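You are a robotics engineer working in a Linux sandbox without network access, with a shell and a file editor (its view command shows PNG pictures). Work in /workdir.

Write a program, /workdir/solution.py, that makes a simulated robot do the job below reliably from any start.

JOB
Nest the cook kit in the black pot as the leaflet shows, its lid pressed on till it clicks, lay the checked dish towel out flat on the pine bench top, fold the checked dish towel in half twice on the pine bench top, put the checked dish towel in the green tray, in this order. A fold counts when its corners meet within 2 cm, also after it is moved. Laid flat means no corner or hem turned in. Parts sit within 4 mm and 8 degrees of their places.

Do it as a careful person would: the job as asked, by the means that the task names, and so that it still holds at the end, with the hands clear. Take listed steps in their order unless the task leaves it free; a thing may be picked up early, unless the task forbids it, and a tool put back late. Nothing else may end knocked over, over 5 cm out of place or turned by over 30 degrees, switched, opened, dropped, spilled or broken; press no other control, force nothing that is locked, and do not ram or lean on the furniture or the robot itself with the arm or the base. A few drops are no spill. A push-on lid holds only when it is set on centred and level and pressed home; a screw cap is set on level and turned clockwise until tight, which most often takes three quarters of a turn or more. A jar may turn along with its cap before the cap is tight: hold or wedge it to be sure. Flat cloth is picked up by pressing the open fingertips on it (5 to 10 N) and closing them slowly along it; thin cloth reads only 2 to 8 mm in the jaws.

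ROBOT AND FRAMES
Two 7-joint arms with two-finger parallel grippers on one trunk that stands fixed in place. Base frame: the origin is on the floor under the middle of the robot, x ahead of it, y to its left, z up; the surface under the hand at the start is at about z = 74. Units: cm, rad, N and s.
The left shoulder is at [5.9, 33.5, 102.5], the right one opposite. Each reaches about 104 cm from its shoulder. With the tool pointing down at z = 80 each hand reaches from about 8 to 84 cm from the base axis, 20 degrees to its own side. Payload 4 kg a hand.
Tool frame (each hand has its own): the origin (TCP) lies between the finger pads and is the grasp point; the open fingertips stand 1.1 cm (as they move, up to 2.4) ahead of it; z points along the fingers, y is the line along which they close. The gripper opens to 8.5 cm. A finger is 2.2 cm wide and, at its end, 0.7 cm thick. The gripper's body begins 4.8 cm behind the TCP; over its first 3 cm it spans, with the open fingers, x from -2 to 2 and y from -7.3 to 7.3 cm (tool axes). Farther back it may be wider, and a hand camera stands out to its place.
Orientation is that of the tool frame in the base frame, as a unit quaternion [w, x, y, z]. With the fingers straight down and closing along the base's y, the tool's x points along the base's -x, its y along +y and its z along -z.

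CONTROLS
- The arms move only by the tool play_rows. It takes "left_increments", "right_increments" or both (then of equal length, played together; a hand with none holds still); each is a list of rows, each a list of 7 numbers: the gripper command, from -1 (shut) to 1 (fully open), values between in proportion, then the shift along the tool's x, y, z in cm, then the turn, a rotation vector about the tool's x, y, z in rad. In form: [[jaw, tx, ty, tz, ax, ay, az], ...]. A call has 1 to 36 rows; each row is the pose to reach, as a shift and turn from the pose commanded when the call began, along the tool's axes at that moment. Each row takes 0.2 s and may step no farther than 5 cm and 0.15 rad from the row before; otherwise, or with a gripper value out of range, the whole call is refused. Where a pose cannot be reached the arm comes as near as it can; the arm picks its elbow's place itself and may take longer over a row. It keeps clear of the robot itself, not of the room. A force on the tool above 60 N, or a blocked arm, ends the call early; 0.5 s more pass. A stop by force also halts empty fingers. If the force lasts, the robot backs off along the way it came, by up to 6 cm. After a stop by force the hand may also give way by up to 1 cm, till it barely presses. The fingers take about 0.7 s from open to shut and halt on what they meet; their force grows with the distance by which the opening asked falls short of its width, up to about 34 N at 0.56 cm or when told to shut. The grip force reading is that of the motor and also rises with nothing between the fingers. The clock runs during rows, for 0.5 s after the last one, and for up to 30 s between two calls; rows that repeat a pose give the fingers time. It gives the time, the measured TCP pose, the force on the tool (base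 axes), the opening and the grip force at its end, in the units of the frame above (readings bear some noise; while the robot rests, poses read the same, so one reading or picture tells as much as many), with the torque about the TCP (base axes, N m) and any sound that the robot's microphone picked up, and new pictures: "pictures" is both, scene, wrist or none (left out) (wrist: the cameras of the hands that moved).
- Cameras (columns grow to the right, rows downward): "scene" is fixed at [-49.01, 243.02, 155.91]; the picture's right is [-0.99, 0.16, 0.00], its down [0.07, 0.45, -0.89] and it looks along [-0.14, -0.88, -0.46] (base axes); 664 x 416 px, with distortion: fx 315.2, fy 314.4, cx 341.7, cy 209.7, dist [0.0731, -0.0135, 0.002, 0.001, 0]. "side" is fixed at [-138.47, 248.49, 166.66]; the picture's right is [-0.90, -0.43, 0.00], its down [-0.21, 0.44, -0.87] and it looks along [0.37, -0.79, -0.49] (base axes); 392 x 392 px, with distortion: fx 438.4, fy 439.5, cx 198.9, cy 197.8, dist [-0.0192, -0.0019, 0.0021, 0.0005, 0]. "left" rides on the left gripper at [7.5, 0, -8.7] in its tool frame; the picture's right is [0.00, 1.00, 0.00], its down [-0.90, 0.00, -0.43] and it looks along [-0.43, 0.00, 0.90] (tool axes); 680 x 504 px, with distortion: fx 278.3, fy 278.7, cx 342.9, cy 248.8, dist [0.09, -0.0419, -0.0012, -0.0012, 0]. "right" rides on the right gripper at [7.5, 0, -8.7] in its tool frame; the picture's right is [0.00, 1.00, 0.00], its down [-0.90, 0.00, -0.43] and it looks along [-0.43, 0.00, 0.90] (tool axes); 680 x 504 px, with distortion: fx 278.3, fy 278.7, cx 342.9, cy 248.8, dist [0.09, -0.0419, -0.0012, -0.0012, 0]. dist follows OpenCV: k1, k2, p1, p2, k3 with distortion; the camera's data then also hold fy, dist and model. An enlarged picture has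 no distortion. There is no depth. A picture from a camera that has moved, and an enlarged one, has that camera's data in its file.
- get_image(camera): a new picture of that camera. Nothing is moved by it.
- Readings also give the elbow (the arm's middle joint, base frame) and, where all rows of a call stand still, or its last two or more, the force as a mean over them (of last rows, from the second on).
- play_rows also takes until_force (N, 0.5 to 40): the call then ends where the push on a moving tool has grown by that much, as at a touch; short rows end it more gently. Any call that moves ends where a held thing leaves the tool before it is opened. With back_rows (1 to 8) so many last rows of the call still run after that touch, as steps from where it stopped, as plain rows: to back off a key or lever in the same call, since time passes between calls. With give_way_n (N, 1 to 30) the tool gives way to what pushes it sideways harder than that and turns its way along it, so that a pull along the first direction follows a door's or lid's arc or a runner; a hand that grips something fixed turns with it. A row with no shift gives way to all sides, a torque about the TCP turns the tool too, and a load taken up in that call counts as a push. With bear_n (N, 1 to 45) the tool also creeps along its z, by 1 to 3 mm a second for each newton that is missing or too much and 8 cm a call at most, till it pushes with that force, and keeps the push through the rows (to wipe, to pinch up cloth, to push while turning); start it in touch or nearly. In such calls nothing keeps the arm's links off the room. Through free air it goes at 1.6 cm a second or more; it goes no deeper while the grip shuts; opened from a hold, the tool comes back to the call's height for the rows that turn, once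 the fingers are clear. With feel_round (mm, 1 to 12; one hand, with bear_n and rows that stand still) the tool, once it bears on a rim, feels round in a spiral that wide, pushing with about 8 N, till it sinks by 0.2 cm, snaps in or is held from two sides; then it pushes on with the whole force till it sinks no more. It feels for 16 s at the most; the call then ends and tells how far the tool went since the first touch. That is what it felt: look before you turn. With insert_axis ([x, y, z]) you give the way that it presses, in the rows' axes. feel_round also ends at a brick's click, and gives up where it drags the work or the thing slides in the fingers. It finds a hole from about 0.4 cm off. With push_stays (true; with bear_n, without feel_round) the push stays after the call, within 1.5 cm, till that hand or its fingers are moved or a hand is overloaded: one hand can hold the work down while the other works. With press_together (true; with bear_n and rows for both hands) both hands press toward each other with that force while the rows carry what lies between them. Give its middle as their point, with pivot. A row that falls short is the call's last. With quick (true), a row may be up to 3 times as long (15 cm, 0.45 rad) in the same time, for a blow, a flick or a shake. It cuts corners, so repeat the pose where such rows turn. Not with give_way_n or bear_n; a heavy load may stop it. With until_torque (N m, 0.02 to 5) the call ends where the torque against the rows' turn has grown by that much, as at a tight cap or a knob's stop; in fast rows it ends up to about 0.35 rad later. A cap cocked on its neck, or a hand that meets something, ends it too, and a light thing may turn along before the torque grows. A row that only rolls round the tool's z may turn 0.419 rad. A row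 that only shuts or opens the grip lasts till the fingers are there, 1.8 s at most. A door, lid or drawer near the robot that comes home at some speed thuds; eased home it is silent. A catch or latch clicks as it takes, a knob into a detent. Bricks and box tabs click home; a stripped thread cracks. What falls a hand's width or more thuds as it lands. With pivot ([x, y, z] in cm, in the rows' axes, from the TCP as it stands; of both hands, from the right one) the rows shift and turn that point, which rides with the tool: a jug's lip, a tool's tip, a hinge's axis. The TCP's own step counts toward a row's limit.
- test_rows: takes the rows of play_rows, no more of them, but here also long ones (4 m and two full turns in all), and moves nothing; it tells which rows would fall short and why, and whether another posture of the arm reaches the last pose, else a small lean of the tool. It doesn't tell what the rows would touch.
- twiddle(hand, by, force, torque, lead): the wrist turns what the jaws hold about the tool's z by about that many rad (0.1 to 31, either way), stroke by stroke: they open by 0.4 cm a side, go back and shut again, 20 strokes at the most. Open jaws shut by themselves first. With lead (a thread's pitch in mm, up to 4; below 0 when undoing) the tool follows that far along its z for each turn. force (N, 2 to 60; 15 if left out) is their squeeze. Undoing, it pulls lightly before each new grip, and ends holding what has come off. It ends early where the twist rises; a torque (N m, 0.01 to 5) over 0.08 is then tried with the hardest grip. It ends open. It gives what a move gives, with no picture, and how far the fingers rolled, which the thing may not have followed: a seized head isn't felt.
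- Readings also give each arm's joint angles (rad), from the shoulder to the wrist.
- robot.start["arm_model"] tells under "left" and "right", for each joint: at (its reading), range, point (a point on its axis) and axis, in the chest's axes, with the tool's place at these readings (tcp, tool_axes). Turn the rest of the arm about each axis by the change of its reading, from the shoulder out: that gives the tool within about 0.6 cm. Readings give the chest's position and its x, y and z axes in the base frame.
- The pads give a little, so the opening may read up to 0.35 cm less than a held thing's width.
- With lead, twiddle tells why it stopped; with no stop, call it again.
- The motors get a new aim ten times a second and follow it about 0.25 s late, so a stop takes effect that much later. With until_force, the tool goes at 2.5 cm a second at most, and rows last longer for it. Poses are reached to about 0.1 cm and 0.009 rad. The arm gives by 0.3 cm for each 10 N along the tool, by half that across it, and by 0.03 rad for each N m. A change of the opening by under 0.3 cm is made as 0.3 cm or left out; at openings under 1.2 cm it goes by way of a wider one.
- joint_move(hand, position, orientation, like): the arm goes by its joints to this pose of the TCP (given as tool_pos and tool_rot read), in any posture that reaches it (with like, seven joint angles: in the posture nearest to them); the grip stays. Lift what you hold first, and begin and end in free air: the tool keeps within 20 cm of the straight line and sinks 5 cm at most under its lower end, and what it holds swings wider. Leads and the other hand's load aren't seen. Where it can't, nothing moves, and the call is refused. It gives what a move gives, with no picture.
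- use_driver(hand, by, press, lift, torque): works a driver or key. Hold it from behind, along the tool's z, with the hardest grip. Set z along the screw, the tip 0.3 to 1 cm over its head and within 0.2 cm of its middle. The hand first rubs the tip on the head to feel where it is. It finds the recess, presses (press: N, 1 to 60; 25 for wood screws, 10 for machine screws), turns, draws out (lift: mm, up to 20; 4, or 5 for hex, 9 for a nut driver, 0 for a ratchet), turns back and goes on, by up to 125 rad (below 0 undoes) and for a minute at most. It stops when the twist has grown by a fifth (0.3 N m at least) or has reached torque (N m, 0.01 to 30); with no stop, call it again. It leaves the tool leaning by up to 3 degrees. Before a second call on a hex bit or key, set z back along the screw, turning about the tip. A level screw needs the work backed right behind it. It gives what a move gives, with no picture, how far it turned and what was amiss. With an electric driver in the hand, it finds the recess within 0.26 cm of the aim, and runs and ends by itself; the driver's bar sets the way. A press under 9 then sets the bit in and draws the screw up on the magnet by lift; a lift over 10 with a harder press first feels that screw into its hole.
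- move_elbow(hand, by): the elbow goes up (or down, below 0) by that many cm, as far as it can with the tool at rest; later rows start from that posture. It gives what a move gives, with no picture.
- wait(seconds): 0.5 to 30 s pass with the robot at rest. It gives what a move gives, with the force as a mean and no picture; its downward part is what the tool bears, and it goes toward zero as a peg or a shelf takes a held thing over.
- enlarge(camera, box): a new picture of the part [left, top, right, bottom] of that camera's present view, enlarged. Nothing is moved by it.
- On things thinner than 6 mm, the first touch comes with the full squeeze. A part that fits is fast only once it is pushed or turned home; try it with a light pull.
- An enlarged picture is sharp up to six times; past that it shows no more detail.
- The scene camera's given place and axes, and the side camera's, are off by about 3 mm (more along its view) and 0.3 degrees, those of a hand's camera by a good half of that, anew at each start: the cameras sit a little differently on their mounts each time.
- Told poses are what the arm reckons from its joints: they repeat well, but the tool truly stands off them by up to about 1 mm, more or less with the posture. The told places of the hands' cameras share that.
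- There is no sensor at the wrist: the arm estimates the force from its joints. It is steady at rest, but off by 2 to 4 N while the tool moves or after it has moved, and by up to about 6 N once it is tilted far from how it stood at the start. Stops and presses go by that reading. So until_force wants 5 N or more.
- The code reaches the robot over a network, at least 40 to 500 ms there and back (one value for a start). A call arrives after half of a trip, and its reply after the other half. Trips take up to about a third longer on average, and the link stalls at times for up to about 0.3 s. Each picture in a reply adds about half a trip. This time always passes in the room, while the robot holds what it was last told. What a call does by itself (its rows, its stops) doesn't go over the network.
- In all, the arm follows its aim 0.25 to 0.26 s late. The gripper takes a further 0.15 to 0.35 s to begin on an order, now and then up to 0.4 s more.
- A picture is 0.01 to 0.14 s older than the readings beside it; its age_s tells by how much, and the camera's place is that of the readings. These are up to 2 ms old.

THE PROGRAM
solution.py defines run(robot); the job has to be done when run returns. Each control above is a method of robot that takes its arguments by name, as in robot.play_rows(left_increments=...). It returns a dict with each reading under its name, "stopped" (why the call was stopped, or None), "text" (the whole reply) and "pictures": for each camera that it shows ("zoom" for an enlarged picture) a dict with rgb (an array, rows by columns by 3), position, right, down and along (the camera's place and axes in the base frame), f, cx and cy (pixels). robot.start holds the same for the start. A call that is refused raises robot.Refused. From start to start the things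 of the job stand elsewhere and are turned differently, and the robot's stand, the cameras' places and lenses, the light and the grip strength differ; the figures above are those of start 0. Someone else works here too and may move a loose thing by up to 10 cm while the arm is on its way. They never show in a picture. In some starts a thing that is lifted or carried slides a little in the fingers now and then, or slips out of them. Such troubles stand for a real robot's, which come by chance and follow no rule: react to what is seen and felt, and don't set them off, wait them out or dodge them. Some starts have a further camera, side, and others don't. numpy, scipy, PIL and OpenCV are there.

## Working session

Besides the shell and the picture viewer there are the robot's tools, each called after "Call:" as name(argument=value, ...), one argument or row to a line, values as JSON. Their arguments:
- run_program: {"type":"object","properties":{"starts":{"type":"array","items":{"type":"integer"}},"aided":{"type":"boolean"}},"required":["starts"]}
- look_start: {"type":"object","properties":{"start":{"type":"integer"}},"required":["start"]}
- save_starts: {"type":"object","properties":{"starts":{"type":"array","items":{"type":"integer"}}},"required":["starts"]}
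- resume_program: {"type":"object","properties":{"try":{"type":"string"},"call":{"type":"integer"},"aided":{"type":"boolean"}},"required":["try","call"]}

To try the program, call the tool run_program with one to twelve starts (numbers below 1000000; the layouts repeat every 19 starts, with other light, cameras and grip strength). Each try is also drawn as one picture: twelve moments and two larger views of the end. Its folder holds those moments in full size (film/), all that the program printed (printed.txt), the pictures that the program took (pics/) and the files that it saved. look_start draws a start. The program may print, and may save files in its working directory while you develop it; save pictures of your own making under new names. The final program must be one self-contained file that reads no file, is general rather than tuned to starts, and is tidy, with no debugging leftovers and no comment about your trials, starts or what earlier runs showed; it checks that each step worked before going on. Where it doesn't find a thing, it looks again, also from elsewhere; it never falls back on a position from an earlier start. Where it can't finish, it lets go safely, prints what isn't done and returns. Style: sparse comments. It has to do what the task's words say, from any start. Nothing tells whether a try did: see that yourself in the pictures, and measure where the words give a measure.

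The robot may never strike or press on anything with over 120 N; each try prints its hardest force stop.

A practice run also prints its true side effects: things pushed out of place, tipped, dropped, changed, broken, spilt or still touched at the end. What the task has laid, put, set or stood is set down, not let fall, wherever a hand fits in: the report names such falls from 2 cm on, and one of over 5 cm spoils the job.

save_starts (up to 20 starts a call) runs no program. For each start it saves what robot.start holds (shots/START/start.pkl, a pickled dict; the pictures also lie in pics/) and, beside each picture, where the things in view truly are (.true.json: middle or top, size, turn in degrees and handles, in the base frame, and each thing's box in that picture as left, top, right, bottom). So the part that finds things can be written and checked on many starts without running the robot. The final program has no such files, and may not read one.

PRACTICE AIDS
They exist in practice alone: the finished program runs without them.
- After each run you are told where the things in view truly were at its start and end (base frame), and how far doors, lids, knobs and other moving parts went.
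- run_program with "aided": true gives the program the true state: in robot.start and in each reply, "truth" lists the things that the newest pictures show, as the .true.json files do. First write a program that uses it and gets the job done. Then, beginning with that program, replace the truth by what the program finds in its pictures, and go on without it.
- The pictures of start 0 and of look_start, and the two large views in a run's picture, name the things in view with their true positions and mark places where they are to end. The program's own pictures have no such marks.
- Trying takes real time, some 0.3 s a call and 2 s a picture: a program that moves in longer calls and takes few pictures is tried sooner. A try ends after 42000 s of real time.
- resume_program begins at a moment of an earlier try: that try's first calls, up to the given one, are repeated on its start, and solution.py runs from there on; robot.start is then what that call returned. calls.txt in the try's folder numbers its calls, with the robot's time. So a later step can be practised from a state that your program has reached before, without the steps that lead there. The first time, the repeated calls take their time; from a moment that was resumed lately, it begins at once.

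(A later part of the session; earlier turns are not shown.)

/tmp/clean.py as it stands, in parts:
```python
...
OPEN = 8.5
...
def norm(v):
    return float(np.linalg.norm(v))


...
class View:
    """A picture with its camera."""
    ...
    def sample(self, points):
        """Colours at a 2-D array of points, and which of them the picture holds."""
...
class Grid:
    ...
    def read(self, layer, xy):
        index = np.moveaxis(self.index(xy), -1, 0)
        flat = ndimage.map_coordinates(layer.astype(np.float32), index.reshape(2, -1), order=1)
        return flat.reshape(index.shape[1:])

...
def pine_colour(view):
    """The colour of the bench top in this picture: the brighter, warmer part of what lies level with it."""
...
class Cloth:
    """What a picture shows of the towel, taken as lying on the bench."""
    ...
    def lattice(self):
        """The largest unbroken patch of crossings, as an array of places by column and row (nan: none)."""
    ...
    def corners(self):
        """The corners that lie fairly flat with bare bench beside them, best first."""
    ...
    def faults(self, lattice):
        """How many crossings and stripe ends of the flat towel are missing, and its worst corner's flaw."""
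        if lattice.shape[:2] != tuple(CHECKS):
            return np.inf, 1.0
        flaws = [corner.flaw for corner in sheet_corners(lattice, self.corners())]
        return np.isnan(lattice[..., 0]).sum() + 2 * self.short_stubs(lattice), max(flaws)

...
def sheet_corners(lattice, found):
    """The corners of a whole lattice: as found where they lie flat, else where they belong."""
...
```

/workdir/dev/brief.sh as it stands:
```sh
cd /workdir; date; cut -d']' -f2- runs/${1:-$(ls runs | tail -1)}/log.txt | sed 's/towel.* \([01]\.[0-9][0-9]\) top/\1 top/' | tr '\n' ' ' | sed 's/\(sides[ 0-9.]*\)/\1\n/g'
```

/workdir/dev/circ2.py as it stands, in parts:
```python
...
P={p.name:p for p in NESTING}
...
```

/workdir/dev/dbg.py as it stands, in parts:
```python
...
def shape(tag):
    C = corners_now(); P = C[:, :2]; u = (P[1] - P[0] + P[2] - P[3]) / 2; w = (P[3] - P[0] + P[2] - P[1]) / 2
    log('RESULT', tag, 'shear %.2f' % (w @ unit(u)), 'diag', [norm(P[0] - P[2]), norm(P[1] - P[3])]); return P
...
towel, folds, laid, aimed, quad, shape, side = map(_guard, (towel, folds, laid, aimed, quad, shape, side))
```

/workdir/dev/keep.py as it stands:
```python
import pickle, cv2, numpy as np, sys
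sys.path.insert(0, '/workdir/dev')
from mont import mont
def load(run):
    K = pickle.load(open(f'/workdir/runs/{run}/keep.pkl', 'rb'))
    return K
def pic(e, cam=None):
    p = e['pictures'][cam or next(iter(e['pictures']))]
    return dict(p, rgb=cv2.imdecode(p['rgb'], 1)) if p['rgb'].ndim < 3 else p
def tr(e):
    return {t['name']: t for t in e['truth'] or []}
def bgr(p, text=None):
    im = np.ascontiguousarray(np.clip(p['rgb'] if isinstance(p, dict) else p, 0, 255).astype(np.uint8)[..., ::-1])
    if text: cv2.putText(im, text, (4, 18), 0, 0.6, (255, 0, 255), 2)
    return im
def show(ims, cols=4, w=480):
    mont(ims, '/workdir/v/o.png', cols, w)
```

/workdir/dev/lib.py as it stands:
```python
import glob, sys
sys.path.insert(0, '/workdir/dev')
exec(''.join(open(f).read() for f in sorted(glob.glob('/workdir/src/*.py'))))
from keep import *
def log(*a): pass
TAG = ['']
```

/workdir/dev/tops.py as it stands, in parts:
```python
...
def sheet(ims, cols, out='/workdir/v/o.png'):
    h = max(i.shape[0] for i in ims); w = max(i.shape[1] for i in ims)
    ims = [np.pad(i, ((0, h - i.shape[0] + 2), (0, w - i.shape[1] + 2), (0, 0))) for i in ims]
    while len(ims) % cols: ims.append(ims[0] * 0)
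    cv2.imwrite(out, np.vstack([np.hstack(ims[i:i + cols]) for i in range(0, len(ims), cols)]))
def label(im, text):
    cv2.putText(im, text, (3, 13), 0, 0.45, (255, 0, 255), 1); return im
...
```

```bash
cd /workdir && grep -n "UPSET" runs/119_start166/log.txt | head -3; sed -n '/UPSET not quartered/,$p' runs/119_start166/log.txt | head -40 | cut -c1-220; echo; sed -n '/UPSET not in the tray/,$p' runs/119_start162/log.txt | head -50 | cut -c1-220
```

```text
107:[338 606s p64] UPSET not quartered
116:[385 710s p68] UPSET missed
127:[396 727s p69] UPSET not in view
[338 606s p64] UPSET not quartered
[345 619s p65] state towel 27,-26,0.1 26,-23,0.3 27,-24,0.1 26,-24,0.5 0.25 top 2.0 sides 1.7 2.6 0.7 0.9
[345 619s p65]   sees [4.0, 5.0] 20
[353 643s p66]   pinched l 0.28/33
[359 658s p67] tip towel 33,16,1.2 39,2,0.1 39,-1,0.1 31,20,5.6 0.17 top 13.4 sides 6.1 16.0 2.4 23.0
[366 672s p68]   pinched r 0.00/27
[374 688s p68]   pinched r 0.00/28
[382 704s p68]   pinched r 0.00/27
[385 710s p68]    !! right hand out of reach, approached as far as the arm can: row 3 (row 3: the arm would meet the other arm; short by 1.8 cm and 0.0 rad)
[385 710s p68] UPSET missed
[386 712s p68]    !! right hand out of reach, approached as far as the arm can: row 1 (row 1: the arm can't take that pose from this posture; short by 0.0 cm and 0.052 rad)
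[387 713s p68]    !! right hand out of reach, approached as far as the arm can: row 1 (row 1: the arm would meet the other arm; short by 3.3 cm and 0.0 rad)
[387 713s p68]    !! stopped in row 1 (left hand): the arm was blocked (hand on the other arm); the commanded pose is now the measured one
[388 714s p68]    !! stopped in row 4 (right hand): the force on the tool passed its limit at 83 N (the readings are from after the stop) (hand on the other arm); the commanded pose is now th
[389 715s p68]    !! left hand out of reach, approached as far as the arm can: row 1 (row 1: the arm would meet the other arm; short by 1.9 cm and 0.035 rad)
[390 716s p68]    !! left hand out of reach, approached as far as the arm can: row 1 (row 1: the arm would meet the other arm; short by 3.7 cm and 0.07 rad)
[391 717s p68]    !! left hand out of reach, approached as far as the arm can: row 1 (row 1: the arm would meet the other arm; short by 4.0 cm and 0.07 rad)
[393 720s p68]    !! stopped in row 5 (right hand): the force on the tool passed its limit at 86 N (the readings are from after the stop) (hand on the other arm); the commanded pose is now th
[396 727s p69] state towel 33,26,1.0 39,18,1.0 39,16,1.0 30,21,1.0 0.17 top 7.6 sides 5.4 10.8 2.1 10.1
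[396 727s p69]   sees [1.0, 1.0] 0
[396 727s p69] UPSET not in view
[403 741s p70] state towel 33,26,1.0 39,18,1.0 39,16,1.0 30,21,1.0 0.17 top 7.6 sides 5.4 10.8 2.1 10.1
[403 741s p70]   sees [1.0, 1.0] 0
[403 741s p70] UPSET not in view
[410 757s p71] state towel 33,26,1.0 39,18,1.0 39,16,1.0 30,21,1.0 0.17 top 7.6 sides 5.4 10.8 2.1 10.1
[410 757s p71]   sees [1.0, 1.0] 0
[410 757s p71] UPSET not in view
[417 773s p72] state towel 33,26,1.0 39,18,1.0 39,16,1.0 30,21,1.0 0.17 top 7.6 sides 5.4 10.8 2.1 10.1
[417 773s p72]   sees [1.0, 1.0] 0
[417 773s p72] UPSET not in view
[424 789s p73] state towel 33,26,1.0 39,18,1.0 39,16,1.0 30,21,1.0 0.17 top 7.6 sides 5.4 10.8 2.1 10.1
[424 789s p73]   sees [1.0, 1.0] 0
[424 789s p73] UPSET not in view
[431 805s p74] state towel 33,26,1.0 39,18,1.0 39,16,1.0 30,21,1.0 0.17 top 7.6 sides 5.4 10.8 2.1 10.1
[431 805s p74]   sees [1.0, 1.0] 0
[431 805s p74] UPSET not in view
[438 822s p75] state towel 33,26,1.0 39,18,1.0 39,16,1.0 30,21,1.0 0.17 top 7.6 sides 5.4 10.8 2.1 10.1
[438 822s p75]   sees [1.0, 1.0] 0
[438 822s p75] UPSET not in view
[445 838s p76] state towel 33,26,1.0 39,18,1.0 39,16,1.0 30,21,1.0 0.17 top 7.6 sides 5.4 10.8 2.1 10.1

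[542 1188s p87] UPSET not in the tray
[549 1199s p88]   tray [46.4, -53.5] [28.6, 28.8] true [46.4, -53.6, 74.4] -90.00
[551 1199s p89] RESULT stowed max 2.4 [[0.8, 0.1, -0.2], [-0.5, 0.1, 0.1], [-1.0, -0.5, -0.5], [0.9, 0.4, 0.7]] at [36.2, -43.4, 1.0] top 5.2
[558 1217s p90]   pinched r 0.71/12
[559 1219s p90]   pinched r 0.65/24
[560 1221s p90]   pinched r 0.65/26
[561 1222s p90]   pinched r 0.65/31
[573 1247s p91]   tray [46.4, -53.3] [28.8, 29.0] true [46.4, -53.6, 74.4] -90.00
[576 1254s p91]   rim 0.37 30.80
[581 1263s p92]   tray [46.34, -66.0] [29.11, 29.34] true [46.4, -66.2, 74.4] -91.00
[584 1269s p93] state towel 40,-33,0.1 42,-31,0.8 42,-32,0.1 41,-36,0.3 0.21 top 6.8 sides 2.8 2.7 0.9 4.3
[584 1269s p93]   sees [4.0, 5.0] 13
[592 1294s p94]   pinched l 0.59/9
[593 1296s p94]   pinched l 0.43/30
[600 1312s p95] tip towel 46,17,8.2 46,17,9.4 47,17,8.1 43,13,10.1 0.10 top 25.2 sides 5.0 1.4 1.6 6.2
[606 1329s p96] tip towel 50,5,1.4 51,7,1.2 50,5,1.0 46,5,1.0 0.15 top 15.3 sides 4.6 1.8 1.9 4.4
[609 1334s p97]    !! stopped in row 2 (right hand): the force on the tool passed its limit at 64 N (the readings are from after the stop) (hand on the other arm); the commanded pose is now th
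[613 1344s p97]   pinched r 0.00/24
[621 1360s p97]   pinched r 0.00/23
[624 1366s p97]    !! stopped in row 4 (right hand): the arm was blocked (hand on the other arm); the commanded pose is now the measured one
[626 1370s p97]    !! stopped in row 10 (right hand): the force on the tool passed its limit at 62 N (the readings are from after the stop) (hand on the other arm); the commanded pose is now t
[629 1377s p97]   pinched r 0.00/23
[632 1384s p97]    !! stopped in row 4 (right hand): the arm was blocked (hand on the other arm); the commanded pose is now the measured one
[632 1384s p97] UPSET missed
[634 1387s p97]    !! stopped in row 6 (right hand): the arm was blocked; the commanded pose is now the measured one
[635 1389s p97]    !! stopped in row 5 (right hand): the force on the tool passed its limit at 63 N (the readings are from after the stop) (hand on the other arm); the commanded pose is now th
[636 1391s p97]    !! left hand out of reach, approached as far as the arm can: row 3 (row 3: the arm would meet the other arm; short by 1.7 cm and 0.035 rad)
[636 1391s p97]    !! stopped in row 4 (left hand): the arm was blocked (hand on the other arm); the commanded pose is now the measured one
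[637 1392s p97]    !! left hand out of reach, approached as far as the arm can: row 3 (row 3: the arm would meet the other arm; short by 3.1 cm and 0.035 rad)
[638 1393s p97]    !! left hand out of reach, approached as far as the arm can: row 1 (row 1: the arm would meet the other arm; short by 3.8 cm and 0.017 rad)
[640 1396s p97]    !! stopped in row 5 (left hand): the force on the tool passed its limit at 72 N (the readings are from after the stop) (hand on the other arm); the commanded pose is now the
[642 1400s p98]   tray [46.41, -66.11] [29.01, 29.13] true [46.4, -66.2, 74.4] -91.00
[645 1407s p98]   rim 0.28 26.90
[650 1418s p99]   tray [53.01, -46.85] [28.71, 28.77] true [52.9, -47.1, 74.4] -100.00
[652 1419s p99] RESULT final max 7.3 [[-2.3, 0.1, -0.7], [1.5, 0.2, -0.4], [2.8, 2.6, 0.2], [-1.9, -2.9, 0.8]] at [43.5, 10.0, 1.7] top 8.2
```

```bash
cd /workdir && grep -h -E "fold1 bottom|juts|RESULT rest|aim back|RESULT flat" runs/119_start165/log.txt | cut -c1-170; echo; for s in 160 161 162 163 164 166 167 168 169 170 171; do grep -h -E "fold1 bottom|juts|RESULT rest" runs/119_start$s/log.txt | sed 's/.*RESULT//' | paste - - - | cut -c1-200; done; grep -h -B1 -A3 "RESULT outline" runs/119_start162/log.txt | head -4 | cut -c1-200; cat dev/pick.py; cat src/f_bench.py
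```

```text
[239 469s p46] RESULT flat shear -0.09 diag [55.82, 55.93]
[258 509s p52] RESULT aim back [0.14, -0.01]
[273 548s p53] RESULT fold1 bottom-top L [-0.1, -0.4, -0.1] R [0.4, 0.1, -0.1]
[273 548s p53] RESULT juts [0.04, -0.08, -0.06]
[280 566s p54] RESULT rest [2.0, 4.0] 0.04 [1.4, 1.6]
[401 838s p67] RESULT flat shear 1.52 diag [55.68, 53.76]
[408 853s p69] RESULT aim back [0.17, -0.64]
[424 896s p70] RESULT fold1 bottom-top L [-0.1, 0.0, -0.2] R [-1.5, -1.6, 0.0]
[424 896s p70] RESULT juts [0.09, -0.03, 0.19]
[431 915s p71] RESULT rest [2.0, 4.0] 0.07 [1.4, 1.2]

 fold1 bottom-top L [-0.1, 1.5, -0.4] R [0.3, 0.3, -1.2]	 juts [0.64, -0.11, -0.06]	 rest [3.0, 4.0] 0.09 [1.2, 1.2]
 fold1 bottom-top L [0.1, -0.5, -0.4] R [0.4, -0.8, -0.1]	 juts [-0.06, 0.39, 0.04]	 rest [2.0, 3.0] 0.47 [1.8, 1.6]
 fold1 bottom-top L [-0.1, 0.2, -0.7] R [1.3, -0.4, -0.1]	 juts [-0.03, -0.11, 0.24]	 rest [2.0, 4.0] 0.02 [1.0, 1.39]
 fold1 bottom-top L [0.4, -0.2, -0.8] R [0.5, -0.6, -0.8]	 juts [-0.01, 0.22, 0.24]	 rest [2.0, 4.0] 0.19 [1.6, 1.2]
 fold1 bottom-top L [0.7, -0.3, -0.7] R [0.6, -0.7, -0.7]	 juts [0.07, 0.27, 0.04]	 rest [2.0, 4.0] 0.27 [1.8, 2.0]
 fold1 bottom-top L [0.4, 0.6, -0.1] R [0.1, 0.2, -0.3]	 juts [-0.03, -0.06, -0.01]	 rest [2.0, 4.0] -0.01 [1.2, 1.2]
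 fold1 bottom-top L [1.0, -0.4, -1.5] R [0.5, -0.4, -1.0]	 juts [-0.01, 0.17, -0.06]	 rest [2.0, 4.0] 0.17 [1.4, 1.2]
 fold1 bottom-top L [0.3, -0.4, -0.1] R [0.6, -0.4, -0.7]	 juts [0.02, 0.19, 0.09]	 rest [2.0, 4.0] 0.27 [1.4, 1.0]
 fold1 bottom-top L [0.2, -0.1, -0.3] R [0.5, -0.5, -0.2]	 juts [0.07, 0.24, 0.04]	 rest [2.0, 4.0] 0.19 [1.8, 1.2]
 fold1 bottom-top L [-0.1, 0.7, -0.3] R [0.7, -0.1, -0.3]	 juts [0.12, -0.06, -0.01]	 rest [2.0, 4.0] 0.07 [0.6, 1.8]
 fold1 bottom-top L [0.0, 0.2, -0.5] R [0.4, -0.1, -0.5]	 juts [0.04, 0.04, 0.04]	 rest [2.0, 4.0] 0.04 [1.6, 1.4]
 fold1 bottom-top L [0.1, -0.3, -0.1] R [-0.4, 0.4, -0.1]	 juts [-0.06, 0.39, 0.04]	 rest [2.0, 4.0] 0.42 [2.2, 1.4]
 fold1 bottom-top L [0.0, 0.3, -0.2] R [0.4, -0.7, -0.8]	 juts [-0.01, 0.34, -0.06]	 rest [2.0, 4.0] 0.22 [1.8, 1.2]
 fold1 bottom-top L [0.3, 0.2, -0.7] R [-0.7, 0.0, 0.0]	 juts [-0.03, -0.11, -0.11]	 rest [2.0, 4.0] -0.08 [1.4, 1.4]
 fold1 bottom-top L [0.0, 0.2, -0.2] R [0.7, -0.1, 0.0]	 juts [-0.08, 0.14, -0.11]	 rest [2.0, 4.0] 0.14 [1.2, 1.4]
 fold1 bottom-top L [0.3, 0.4, -0.3] R [0.2, 0.0, -0.1]	 juts [0.07, 0.12, -0.01]	 rest [2.0, 4.0] 0.12 [1.4, 1.4]
[295 619s p55] quartered towel 36,-24,0.1 36,-25,0.8 36,-25,1.0 37,-25,0.1 0.24 top 2.9 sides 1.1 0.9 0.3 1.6
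[295 619s p55] RESULT outline [16.7, 21.52] [4.0, 5.0] 16
[295 619s p55] UPSET not quartered
[302 632s p56] state towel 36,-24,0.1 36,-25,0.8 36,-25,1.0 37,-25,0.1 0.24 top 2.9 sides 1.1 0.9 0.3 1.6
"""pick.py cols width RUN:idx,idx ..."""
exec(open('/workdir/dev/tops.py').read().split("if __name__")[0])
w = int(sys.argv[2]); ims = []
for a in sys.argv[3:]:
    R, I = a.split(':'); K = load(R if 'start' in R else R.replace('_', '_start'))
    for i in I.split(','):
        for j in ([int(i)] if i.lstrip('-').isdigit() else [j for j, e in enumerate(K) if e['tag'] == i]):
            if K[j]['pictures']:
                im = bgr(pic(K[j])); ims.append(label(cv2.resize(im, (w, im.shape[0] * w // im.shape[1]), interpolation=cv2.INTER_AREA), f'{R} {j} {K[j]["tag"]}'))
sheet(ims, int(sys.argv[1]))


# ---------------------------------------------------------------- the bench and the tray

TRAY_SIDE, TRAY_RIM, TRAY_FLOOR = 29.0, BENCH + 3.0, BENCH + 0.4
LANE = 54.0

Tray = namedtuple('Tray', 'centre turn')


def find_tray(view, pine):
    """The middle and turn of what the picture shows of the green tray, and whether that is all of it."""
    grid = Grid((5, -105), (95, 10), 0.2)
    colours, seen = view.sample(grid.points(TRAY_RIM))
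    tint = tints(colours, pine)
    green = seen & (tint[..., BLUE] < -0.08) & (tint[..., RED] < -0.22)
    labels, _ = ndimage.label(ndimage.binary_opening(green, iterations=2))
    cells = grid.xy[labels == np.bincount(labels[labels > 0], minlength=2)[1:].argmax() + 1]
    if len(cells) * grid.cell ** 2 < 100:
        return None, False
    centre, way, sides = rectangle(cells)
    log('  tray', centre, sides, 'true', TRUTH.get('camp tray', {}).get('top'), TRUTH.get('camp tray', {}).get('yaw'))
    return Tray(centre, wrap(angle_of(way), 0.0, np.pi / 2)), abs(sides - TRAY_SIDE).max() < 1.6


def brightening(view, pine, grid, axis):
    """The change of lightness across each line of the grid, as a median along the line."""
    colours, seen = view.sample(grid.points(BENCH))
    light = np.where(seen, tints(colours, pine)[..., LIGHT], np.nan)
    change = np.roll(light, -3, axis) - np.roll(light, 3, axis)
    profile = np.median(np.nan_to_num(change), axis=1 - axis)
    profile[:3] = profile[-3:] = 0
    return ndimage.uniform_filter1d(profile, 3)


class Bench:
    """Knows the free part of the bench top, and slides the tray out of it and back."""

    def __init__(self, arms, pot, left_pine):
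        self.arms, self.pot = arms, pot
        self.pine = {'left': left_pine}
        self.edge = self.board = self.tray = self.home = None

    def place(self, out, right):
        """A place given from the bench's near edge and from the kit board's right edge."""
        return vec(self.edge + out, self.board - right)

    def look(self, hand, target, height, yaw=np.pi):
        self.arms.travel(hand, aimed_pose(hand, target, height, yaw), 92)
        view = self.arms.look(hand)
        self.pine.setdefault(hand, pine_colour(view))
        return view

    def survey(self):
        """Find the bench's near edge and the board's right edge."""
        for target in (vec(40, -16), vec(34, -6), vec(46, -24)):
            view = self.look('right', self.pot * vec(0, 1) + target, 126)
            grid = Grid((12, self.pot[1] - 40), (42, self.pot[1] - 4), 0.25)
            rise = brightening(view, self.pine['right'], grid, 0)
            self.edge = grid.xy[np.flatnonzero(rise > 0.2).max(initial=3) - 3, 0, 0]
            grid = Grid((self.edge + 6, self.pot[1] - 26), (self.edge + 30, self.pot[1] + 10), 0.25)
            fall = -brightening(view, self.pine['right'], grid, 1)
            self.board = grid.xy[0, np.argmax(fall > 0.6 * fall.max()) + 3, 1]
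            log('bench', self.edge, self.board, rise.max(), fall.max(), 'pot says', self.pot - vec(30.3, 6.8))
            if rise.max() > 0.2 and fall.max() > 0.13:
                return
        raise Failed('the free part of the bench is not found')

    def locate_tray(self, guess):
        for offset in ((0, 0), (0, 0), (0, 0), (0, -12), (0, 0), (6, 12), (0, 0)):
            aim = guess + offset
            tray, whole = find_tray(self.look('right', aim, 126), self.pine['right'])
            if whole and norm(tray.centre - aim) < 7:
                return tray
            guess = tray.centre if tray else guess
        raise Failed('the tray is not found')

    @staticmethod
    def rim_grip(tray, gap):
        """The right hand's pose astride the middle of the tray's left rim."""
        rim = tray.centre + across(heading(tray.turn)) * (TRAY_SIDE / 2 - 0.2)
        return Pose(at(rim, TRAY_RIM - 1.6 + tip_ahead(0.0)), tray.turn + np.pi, gap)

    def slide_tray(self, goal):
        """Take the tray by its rim and slide it to the goal."""
        arms = self.arms
        for _ in range(6):
            self.tray = tray = self.locate_tray(self.tray.centre)
            if norm(tray.centre - goal.centre) < 1.5 and abs(tray.turn - goal.turn) < 0.08:
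                return
            grip = self.rim_grip(tray, 3.0)
            arms.travel('right', within_reach('right', grip.shifted(z=3)), 88)
            if not arms.move('right', within_reach('right', grip), step=0.5, until_force=7):
                arms.jaws(['right'], [0.0] * 2)
                log('  rim', arms.width('right'), arms.squeeze('right'))
                if 0.12 < arms.width('right') < 1.0:
                    self.home = self.home or tray
                    stages = [Tray(tray.centre + (goal.centre - tray.centre) * vec(min(2 * t, 1), t),
                                   tray.turn + (goal.turn - tray.turn) * t) for t in (0.5, 1.0)]
                    arms.move('right', *[within_reach('right', self.rim_grip(stage, 0.0)) for stage in stages], step=1.5)
                    self.tray = goal
                arms.jaws(['right'], [1.6] * 2)
            arms.move('right', within_reach('right', arms.pose('right').shifted(z=8)))
        raise Failed('the tray does not slide')

    def bring_tray(self, right):
        """Set the tray square and in easy reach, its left rim this far from the board."""
        self.tray = self.tray or Tray(self.place(20, 55), 0.0)
        self.slide_tray(Tray(vec(max(45.0, self.edge + 15), self.board - right - TRAY_SIDE / 2), 0.0))

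    def return_tray(self):
        if self.home:
            self.slide_tray(self.home)
```

```bash
cd /workdir && grep -E "p6[67]\]" runs/119_start165/log.txt | cut -c1-200; python3 dev/pick.py 2 680 119_165:67,70,71 119_162:55
```

```text
[391 817s p66] state towel 63,-42,0.1 30,-40,0.1 30,2,0.2 63,-1,0.1 0.95 top 1.1 sides 41.7 33.5 42.8 33.0
[391 817s p66]   sees [9.0, 11.0] 99
[391 817s p66]   faults 0 0 [0.09, 0.09, 0.11, 0.11]
[391 817s p66] RESULT square 2.66
[400 838s p67] state towel 64,-42,0.1 29,-41,0.1 30,2,0.3 64,0,0.1 1.00 top 0.8 sides 42.1 35.0 43.0 33.8
[400 838s p67]   sees [9.0, 11.0] 99
[400 838s p67]   faults 0 0 [0.08, 0.09, 0.08, 0.12]
[401 838s p67] RESULT flat shear 1.52 diag [55.68, 53.76]
[405 850s p67] mounts [0.17, 0.16, 0.02] [-0.07, 0.12, -0.0]
```

View /workdir/v/o.png

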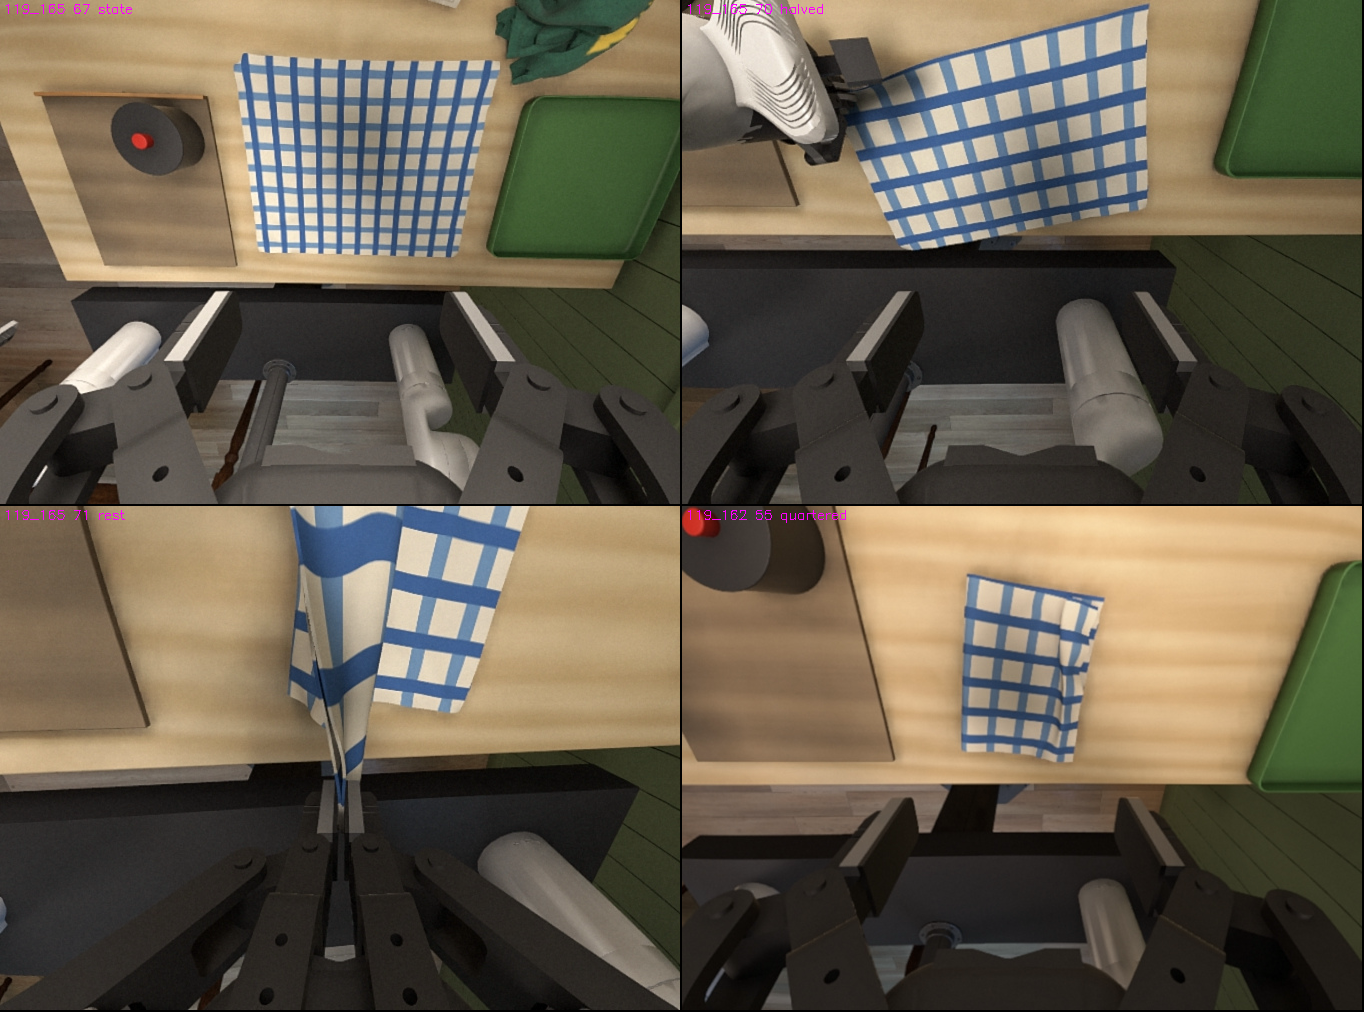

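```bash
cd /workdir && cat dev/tops.py; cat > /tmp/z.py <<'EOF'
exec(open('/workdir/dev/tops.py').read().split("if __name__")[0])
K = load('119_start165')
ims=[]
for j,(x,y,r) in ((66,(250,70,40)),(67,(250,70,40)),(70,(455,200,40)),(71,(450,195,40))):
    im = bgr(pic(K[j]))[y-r:y+r, x-r:x+r]; ims.append(cv2.resize(im,(340,340),interpolation=cv2.INTER_CUBIC))
    print([t['own_corners'] for t in K[j]['truth'] if 'own_corners' in t])
sheet(ims,4)
EOF
python3 /tmp/z.py
```

```text
"""Rectified views of a run's pictures: tops.py RUN [cols] [first] [last] [x0 x1 y0 y1]"""
import os
exec(open('/workdir/dev/lib.py').read())
def top(e, box=(16, 80, -55, 10), cell=0.2, marks=True):
    cam = next(iter(e['pictures'])); v = View(pic(e, cam))
    g = Grid((box[0], box[2]), (box[1], box[3]), cell)
    c, seen = v.sample(g.points(74.2)); im = bgr(c * seen[..., None])
    for p in tr(e).get('checked dish towel', {}).get('own_corners', []) if marks else []:
        i = g.index(p); cv2.circle(im, (int(i[1]), int(i[0])), 3, (0, 0, 255), 1)
    return np.ascontiguousarray(im[::-1, ::-1])
def sheet(ims, cols, out='/workdir/v/o.png'):
    h = max(i.shape[0] for i in ims); w = max(i.shape[1] for i in ims)
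    ims = [np.pad(i, ((0, h - i.shape[0] + 2), (0, w - i.shape[1] + 2), (0, 0))) for i in ims]
    while len(ims) % cols: ims.append(ims[0] * 0)
    cv2.imwrite(out, np.vstack([np.hstack(ims[i:i + cols]) for i in range(0, len(ims), cols)]))
def label(im, text):
    cv2.putText(im, text, (3, 13), 0, 0.45, (255, 0, 255), 1); return im
if __name__ == '__main__':
    A = sys.argv[1:]
    R = sorted(os.listdir('/workdir/runs'))[-1] if A[0] == '-' else A[0]
    K = load(R); lo, hi = (int(A[2]), int(A[3])) if len(A) > 3 else (0, 999)
    box = tuple(map(float, A[4:8])) if len(A) > 7 else (16, 80, -55, 10)
    cell = float(A[8]) if len(A) > 8 else 0.25
    sheet([label(top(e, box, cell), f'{i} {e["tag"]}') for i, e in enumerate(K) if lo <= i <= hi and e['tag']], int(A[1]))
[[[63.3, -42.4, 74.1], [29.9, -40.4, 74.1], [29.9, 2.4, 74.2], [62.8, -0.7, 74.1]]]
[[[64.2, -41.9, 74.1], [29.2, -41.2, 74.1], [29.7, 1.8, 74.3], [63.5, 0.2, 74.1]]]
[[[26.0, -39.7, 74.3], [19.4, -5.3, 73.6], [19.3, -5.3, 73.4], [27.5, -38.1, 74.3]]]
[[[26.5, -22.1, 74.3], [27.0, -8.8, 91.7], [27.1, -8.8, 91.6], [28.5, -21.2, 74.3]]]
```

View /workdir/v/o.png

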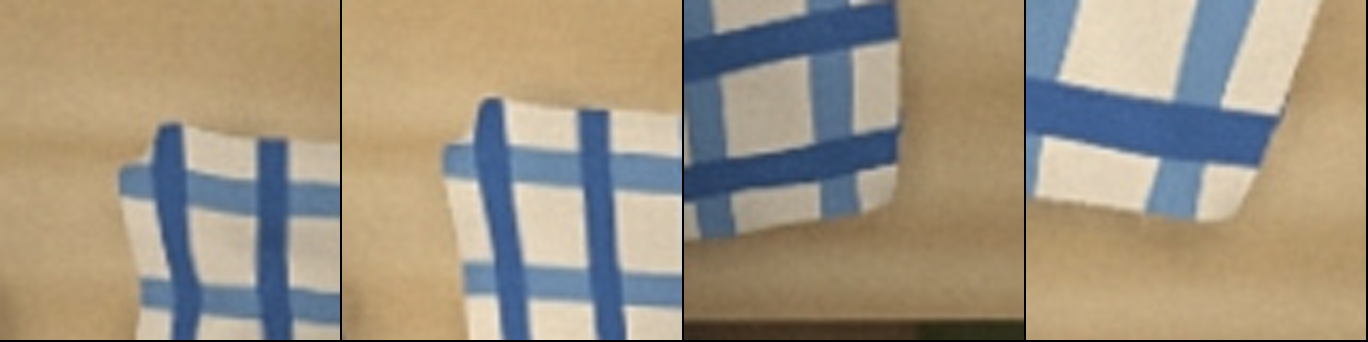

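```bash
cd /workdir && cat dev/lib.py dev/t_v5.py dev/t_v7.py; nproc
```

```text
import glob, sys
sys.path.insert(0, '/workdir/dev')
exec(''.join(open(f).read() for f in sorted(glob.glob('/workdir/src/*.py'))))
from keep import *
def log(*a): pass
TAG = ['']

def body(robot):
    a, b, t = setup(robot, 21.75, 11.64); fingers = t.fingers; self = t
    a.mount.update(left=vec(0.07,0.16,-0.22), right=vec(-0.14,-0.16,0))
    b.tray = Tray(vec(44.7, -53.7), 0.0); t.layers = 4
    TAG[0] = 'end'; cloth = t.look(vec(b.edge + 15, t.left_limit - 19), 112); quad('end')
    t.stow(cloth)
    TAG[0] = 'end'; b.look('right', b.tray.centre, 108); quad('stowed')
run = spied(body)

def body(robot):
    a, b, t = setup(robot, 21.75, 16.85)
    a.mount.update(left=vec(0.09,-0.05,0), right=vec(-0.19,-0.01,0))
    b.tray = Tray(vec(44.2, -52.0), 0.0); b.pine['left'] = None
    t.layers, t.loose, t.lane_clear = 4, vec(-1, 1), True
    FIX['close'] = True
    try:
        goal = vec(b.edge - 2.7, t.left_limit - 12)
        corner = t.loose_corner(t.look(goal + vec(10, -9), 108), t.loose)
        quad('slid')
        t.scoop(corner._replace(hems=corner.hems[::-1]), 0.37); quad('gripped')
        t.lay_in_tray(); quad('released')
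        log('RESULT lies', t.lies_in_tray())
        cloth, _ = t.look_in_tray(); c = t.loose_corner(cloth, t.loose)
        t.pat_down(c.tip, -unit(c.hems[0] + c.hems[1]), TRAY_FLOOR); quad('patted')
        log('RESULT lies', t.lies_in_tray())
    except Upset as u:
        log('UPSET', u); t.put_down()
run = spied(body)
2
```

```bash
cd /workdir && cat dev/keep.py; sed -n 1,60p src/b_see.py; ls runs | sed 's/_.*//' | uniq -c | tail -25 | tr '\n' ' '
```

```text
import pickle, cv2, numpy as np, sys
sys.path.insert(0, '/workdir/dev')
from mont import mont
def load(run):
    K = pickle.load(open(f'/workdir/runs/{run}/keep.pkl', 'rb'))
    return K
def pic(e, cam=None):
    p = e['pictures'][cam or next(iter(e['pictures']))]
    return dict(p, rgb=cv2.imdecode(p['rgb'], 1)) if p['rgb'].ndim < 3 else p
def tr(e):
    return {t['name']: t for t in e['truth'] or []}
def bgr(p, text=None):
    im = np.ascontiguousarray(np.clip(p['rgb'] if isinstance(p, dict) else p, 0, 255).astype(np.uint8)[..., ::-1])
    if text: cv2.putText(im, text, (4, 18), 0, 0.6, (255, 0, 255), 2)
    return im
def show(ims, cols=4, w=480):
    mont(ims, '/workdir/v/o.png', cols, w)


class Grid:
    """A square-celled map of a level patch; rows run along x, columns along y."""

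    def __init__(self, low, high, cell):
        self.low, self.cell = np.asarray(low, float), cell
        self.shape = tuple(np.ceil((np.asarray(high) - self.low) / cell).astype(int))
        self.xy = self.place(np.moveaxis(np.indices(self.shape), 0, -1))

    def place(self, index):
        return self.low + np.asarray(index) * self.cell

    def index(self, xy):
        return (np.asarray(xy)[..., :2] - self.low) / self.cell

    def points(self, z):
        return np.dstack([self.xy, np.full(self.shape, z)])

    def read(self, layer, xy):
        index = np.moveaxis(self.index(xy), -1, 0)
        flat = ndimage.map_coordinates(layer.astype(np.float32), index.reshape(2, -1), order=1)
        return flat.reshape(index.shape[1:])

    def peak(self, layer):
        return self.place(np.unravel_index(layer.argmax(), self.shape)), float(layer.max())

    def distance(self, xy):
        return np.linalg.norm(self.xy - xy, axis=-1)

    def disc(self, outer, inner=-1.0):
        """Offsets of a kernel's cells, and weights that average over a ring."""
        reach = int(np.ceil(outer / self.cell)) + 1
        offsets = np.moveaxis(np.mgrid[-reach:reach + 1, -reach:reach + 1], 0, -1) * self.cell
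        radius = np.linalg.norm(offsets, axis=-1)
        weight = np.clip(np.minimum(outer - radius, radius - inner) / self.cell + 0.5, 0, 1)
        return offsets, (weight / weight.sum()).astype(np.float32)

    def ring_mean(self, layer, outer, inner=-1.0):
        return correlate(layer, self.disc(outer, inner)[1])


def correlate(layer, kernel):
    return cv2.filter2D(layer.astype(np.float32), -1, kernel.astype(np.float32), borderType=cv2.BORDER_CONSTANT)


def blur(layer, sigma):
    return cv2.GaussianBlur(layer.astype(np.float32), (0, 0), sigma)


def ramp(value, low, high):
    return np.clip((value - low) / (high - low), 0, 1)


def rectangle(points):
    """The smallest rectangle round the points: its middle, the way of its shorter sides, and its sides."""
    middle, sides, degrees = cv2.minAreaRect(points.astype(np.float32))
    angle = np.radians(degrees) + np.pi / 2 * (sides[1] < sides[0])
    return vec(*middle), heading(wrap(angle, 0.0, np.pi)), np.sort(sides)

      1 095       1 096       1 097       1 098       1 099       1 100       1 101       1 102       1 103      12 104       1 105       1 106       1 107       1 108       1 109       1 110      12 111       1 112      12 113       1 114       1 115       1 116       1 117       1 118      12 119 
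```

```bash
cd /workdir && cat > dev/ears.py <<'EOF'
exec(open('/workdir/dev/tops.py').read().split("if __name__")[0])
rows=[]
for R in sorted(os.listdir('/workdir/runs')):
    if R[:3] not in ('104','111','113','119'): continue
    K=load(R); pine=None
    for j,e in enumerate(K):
        if 'right' not in e['pictures']: continue
        if pine is None and e['tag']=='bench': pine=pine_colour(View(pic(e,'right')))
        t=tr(e).get('checked dish towel')
        if e['tag']!='state' or not t or t['lies_open']<0.9: continue
        C=np.array(t['own_corners']); m=C.mean(0)[:2]
        v=View(pic(e,'right'))
        if v.origin[2]<125: continue
        c=Cloth(v,pine,m-33,m+33,OPEN,74.25); L=c.lattice()
        if L.shape[:2]!=(9,11): continue
        cs=sheet_corners(L,c.corners()); f=c.faults(L)
        for k in cs:
            if k.flaw>0.24: continue
            H=np.array(k.hems); i=np.argmin(np.linalg.norm(C[:,:2]-k.tip,axis=1))
            off=H@(C[i,:2]-k.tip)
            s=np.arange(-1,3.01,0.1); P=k.tip+s[:,None,None]*H[0]+s[None,:,None]*H[1]
            rows.append(dict(R=R,j=j,off=off,z=C[i,2]-74,flaw=k.flaw,f=f,blue=c.grid.read(c.blue,P),rgb=v.sample(np.dstack([P,np.full(P.shape[:2],74.25)]))[0]))
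pickle.dump(rows,open('/tmp/ears.pkl','wb')); print(len(rows))
EOF
time python3 dev/ears.py; cat > /tmp/e2.py <<'EOF'
exec(open('/workdir/dev/tops.py').read().split("if __name__")[0])
rows=pickle.load(open('/tmp/ears.pkl','rb'))
for r in rows: r['w']=np.minimum(r['blue'][13:20,13:20],0.33).mean()
rows.sort(key=lambda r:r['w'])
for r in rows[:25]: print(r['R'][-12:],r['j'],np.round(r['off'],1),'z%.1f flaw %.2f w %.2f'%(r['z'],r['flaw'],r['w']),r['f'][0])
print(np.percentile([r['w'] for r in rows],[10,25,50]))
print('big offsets')
for r in rows[25:]:
    if r['off'].sum()>1.3: print(r['R'][-12:],r['j'],np.round(r['off'],1),'z%.1f flaw %.2f w %.2f'%(r['z'],r['flaw'],r['w']),r['f'][0])
sheet([label(cv2.resize(bgr(r['rgb']),(123,123)),'%.2f %.1f'%(r['w'],r['off'].mean())) for r in rows[:20]+[r for r in rows[20:] if r['off'].sum()>1.3][:20]],10)
EOF
python3 /tmp/e2.py
```

```text
Traceback (most recent call last):
  File "/workdir/dev/ears.py", line 5, in <module>
    K=load(R); pine=None
  File "/workdir/dev/keep.py", line 5, in load
    K = pickle.load(open(f'/workdir/runs/{run}/keep.pkl', 'rb'))
                    ~~~~^^^^^^^^^^^^^^^^^^^^^^^^^^^^^^^^^^^^^^^
FileNotFoundError: [Errno 2] No such file or directory: '/workdir/runs/104_start129/keep.pkl'

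real	0m44.903s
user	0m42.713s
sys	0m2.339s
Traceback (most recent call last):
  File "/tmp/e2.py", line 2, in <module>
    rows=pickle.load(open('/tmp/ears.pkl','rb'))
                     ~~~~^^^^^^^^^^^^^^^^^^^^^^
FileNotFoundError: [Errno 2] No such file or directory: '/tmp/ears.pkl'
```

View /workdir/v/o.png

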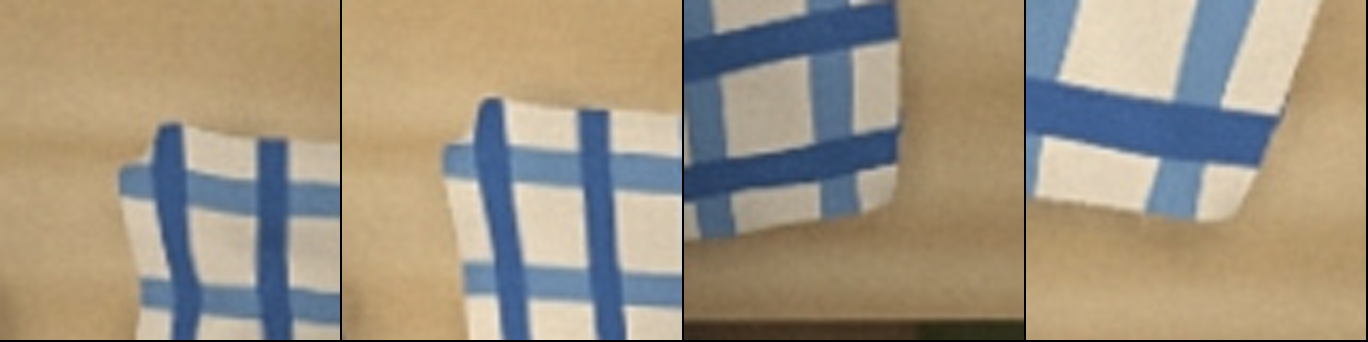

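```bash
cd /workdir && sed -i "s|    K=load(R); pine=None|    if not os.path.exists(f'/workdir/runs/{R}/keep.pkl'): continue\n    K=load(R); pine=None|" dev/ears.py && time python3 dev/ears.py; python3 /tmp/e2.py
```

```text
592
113_start155 78 [1.5 1.6] z0.1 flaw 0.12 w 0.00 0
119_start165 66 [1.9 1.8] z0.1 flaw 0.12 w 0.01 0
119_start171 79 [1.8 1.7] z1.2 flaw 0.12 w 0.01 0
113_start155 77 [1.5 1.6] z0.1 flaw 0.13 w 0.01 1
119_start171 78 [1.8 1.7] z1.2 flaw 0.11 w 0.02 0
119_start171 80 [1.7 1.6] z1.2 flaw 0.11 w 0.02 0
119_start171 81 [1.7 1.6] z1.2 flaw 0.11 w 0.02 0
104_start134 45 [1.5 2.1] z0.9 flaw 0.12 w 0.02 0
119_start165 67 [1.7 1.7] z0.1 flaw 0.10 w 0.03 0
113_start158 89 [1.1 2.1] z2.2 flaw 0.14 w 0.03 0
113_start155 76 [1.4 1.7] z0.1 flaw 0.13 w 0.03 13
104_start130 77 [0.  0.9] z0.1 flaw 0.11 w 0.06 25
113_start158 90 [1.1 1.9] z2.2 flaw 0.13 w 0.06 0
104_start133 64 [1.4 0.3] z1.7 flaw 0.13 w 0.10 4
104_start133 65 [1.4 0.3] z1.7 flaw 0.13 w 0.10 5
111_start138 63 [1.2 1.1] z1.7 flaw 0.13 w 0.15 0
104_start125 75 [0.6 1.1] z2.3 flaw 0.17 w 0.15 0
104_start130 53 [-0.2  0.3] z0.1 flaw 0.10 w 0.15 11
104_start125 45 [-0.3  0.8] z0.1 flaw 0.12 w 0.15 30
104_start130 64 [ 0.8 -0. ] z0.1 flaw 0.12 w 0.16 8
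104_start130 64 [-0.1 -0. ] z0.1 flaw 0.14 w 0.16 8
113_start157 42 [-0.2  0.2] z0.1 flaw 0.11 w 0.17 0
104_start130 53 [0.6 0.1] z0.6 flaw 0.12 w 0.17 11
113_start157 73 [-0.1  0.2] z0.1 flaw 0.12 w 0.17 0
113_start158 90 [-0.2  0.5] z0.1 flaw 0.12 w 0.17 0
[0.19246752 0.21431497 0.23671094]
big offsets
104_start124 45 [0.7 1.2] z1.1 flaw 0.10 w 0.17 19
104_start124 48 [0.8 1.1] z1.0 flaw 0.10 w 0.17 0
113_start156 85 [0.6 0.9] z1.0 flaw 0.09 w 0.20 0
104_start124 45 [1.  0.7] z1.6 flaw 0.10 w 0.20 19
119_start163 56 [1.  0.7] z1.0 flaw 0.13 w 0.21 0
113_start156 86 [0.3 1.1] z1.0 flaw 0.10 w 0.21 0
119_start162 67 [1.3 0.1] z0.9 flaw 0.11 w 0.22 0
119_start163 47 [0.7 1. ] z2.0 flaw 0.11 w 0.22 13
119_start163 55 [1.1 0.7] z1.1 flaw 0.13 w 0.24 0
119_start163 54 [0.9 0.8] z1.1 flaw 0.13 w 0.26 0
119_start162 45 [0.4 1.1] z1.0 flaw 0.13 w 0.27 0
real	7m54.247s
user	7m31.149s
sys	0m22.740s
```

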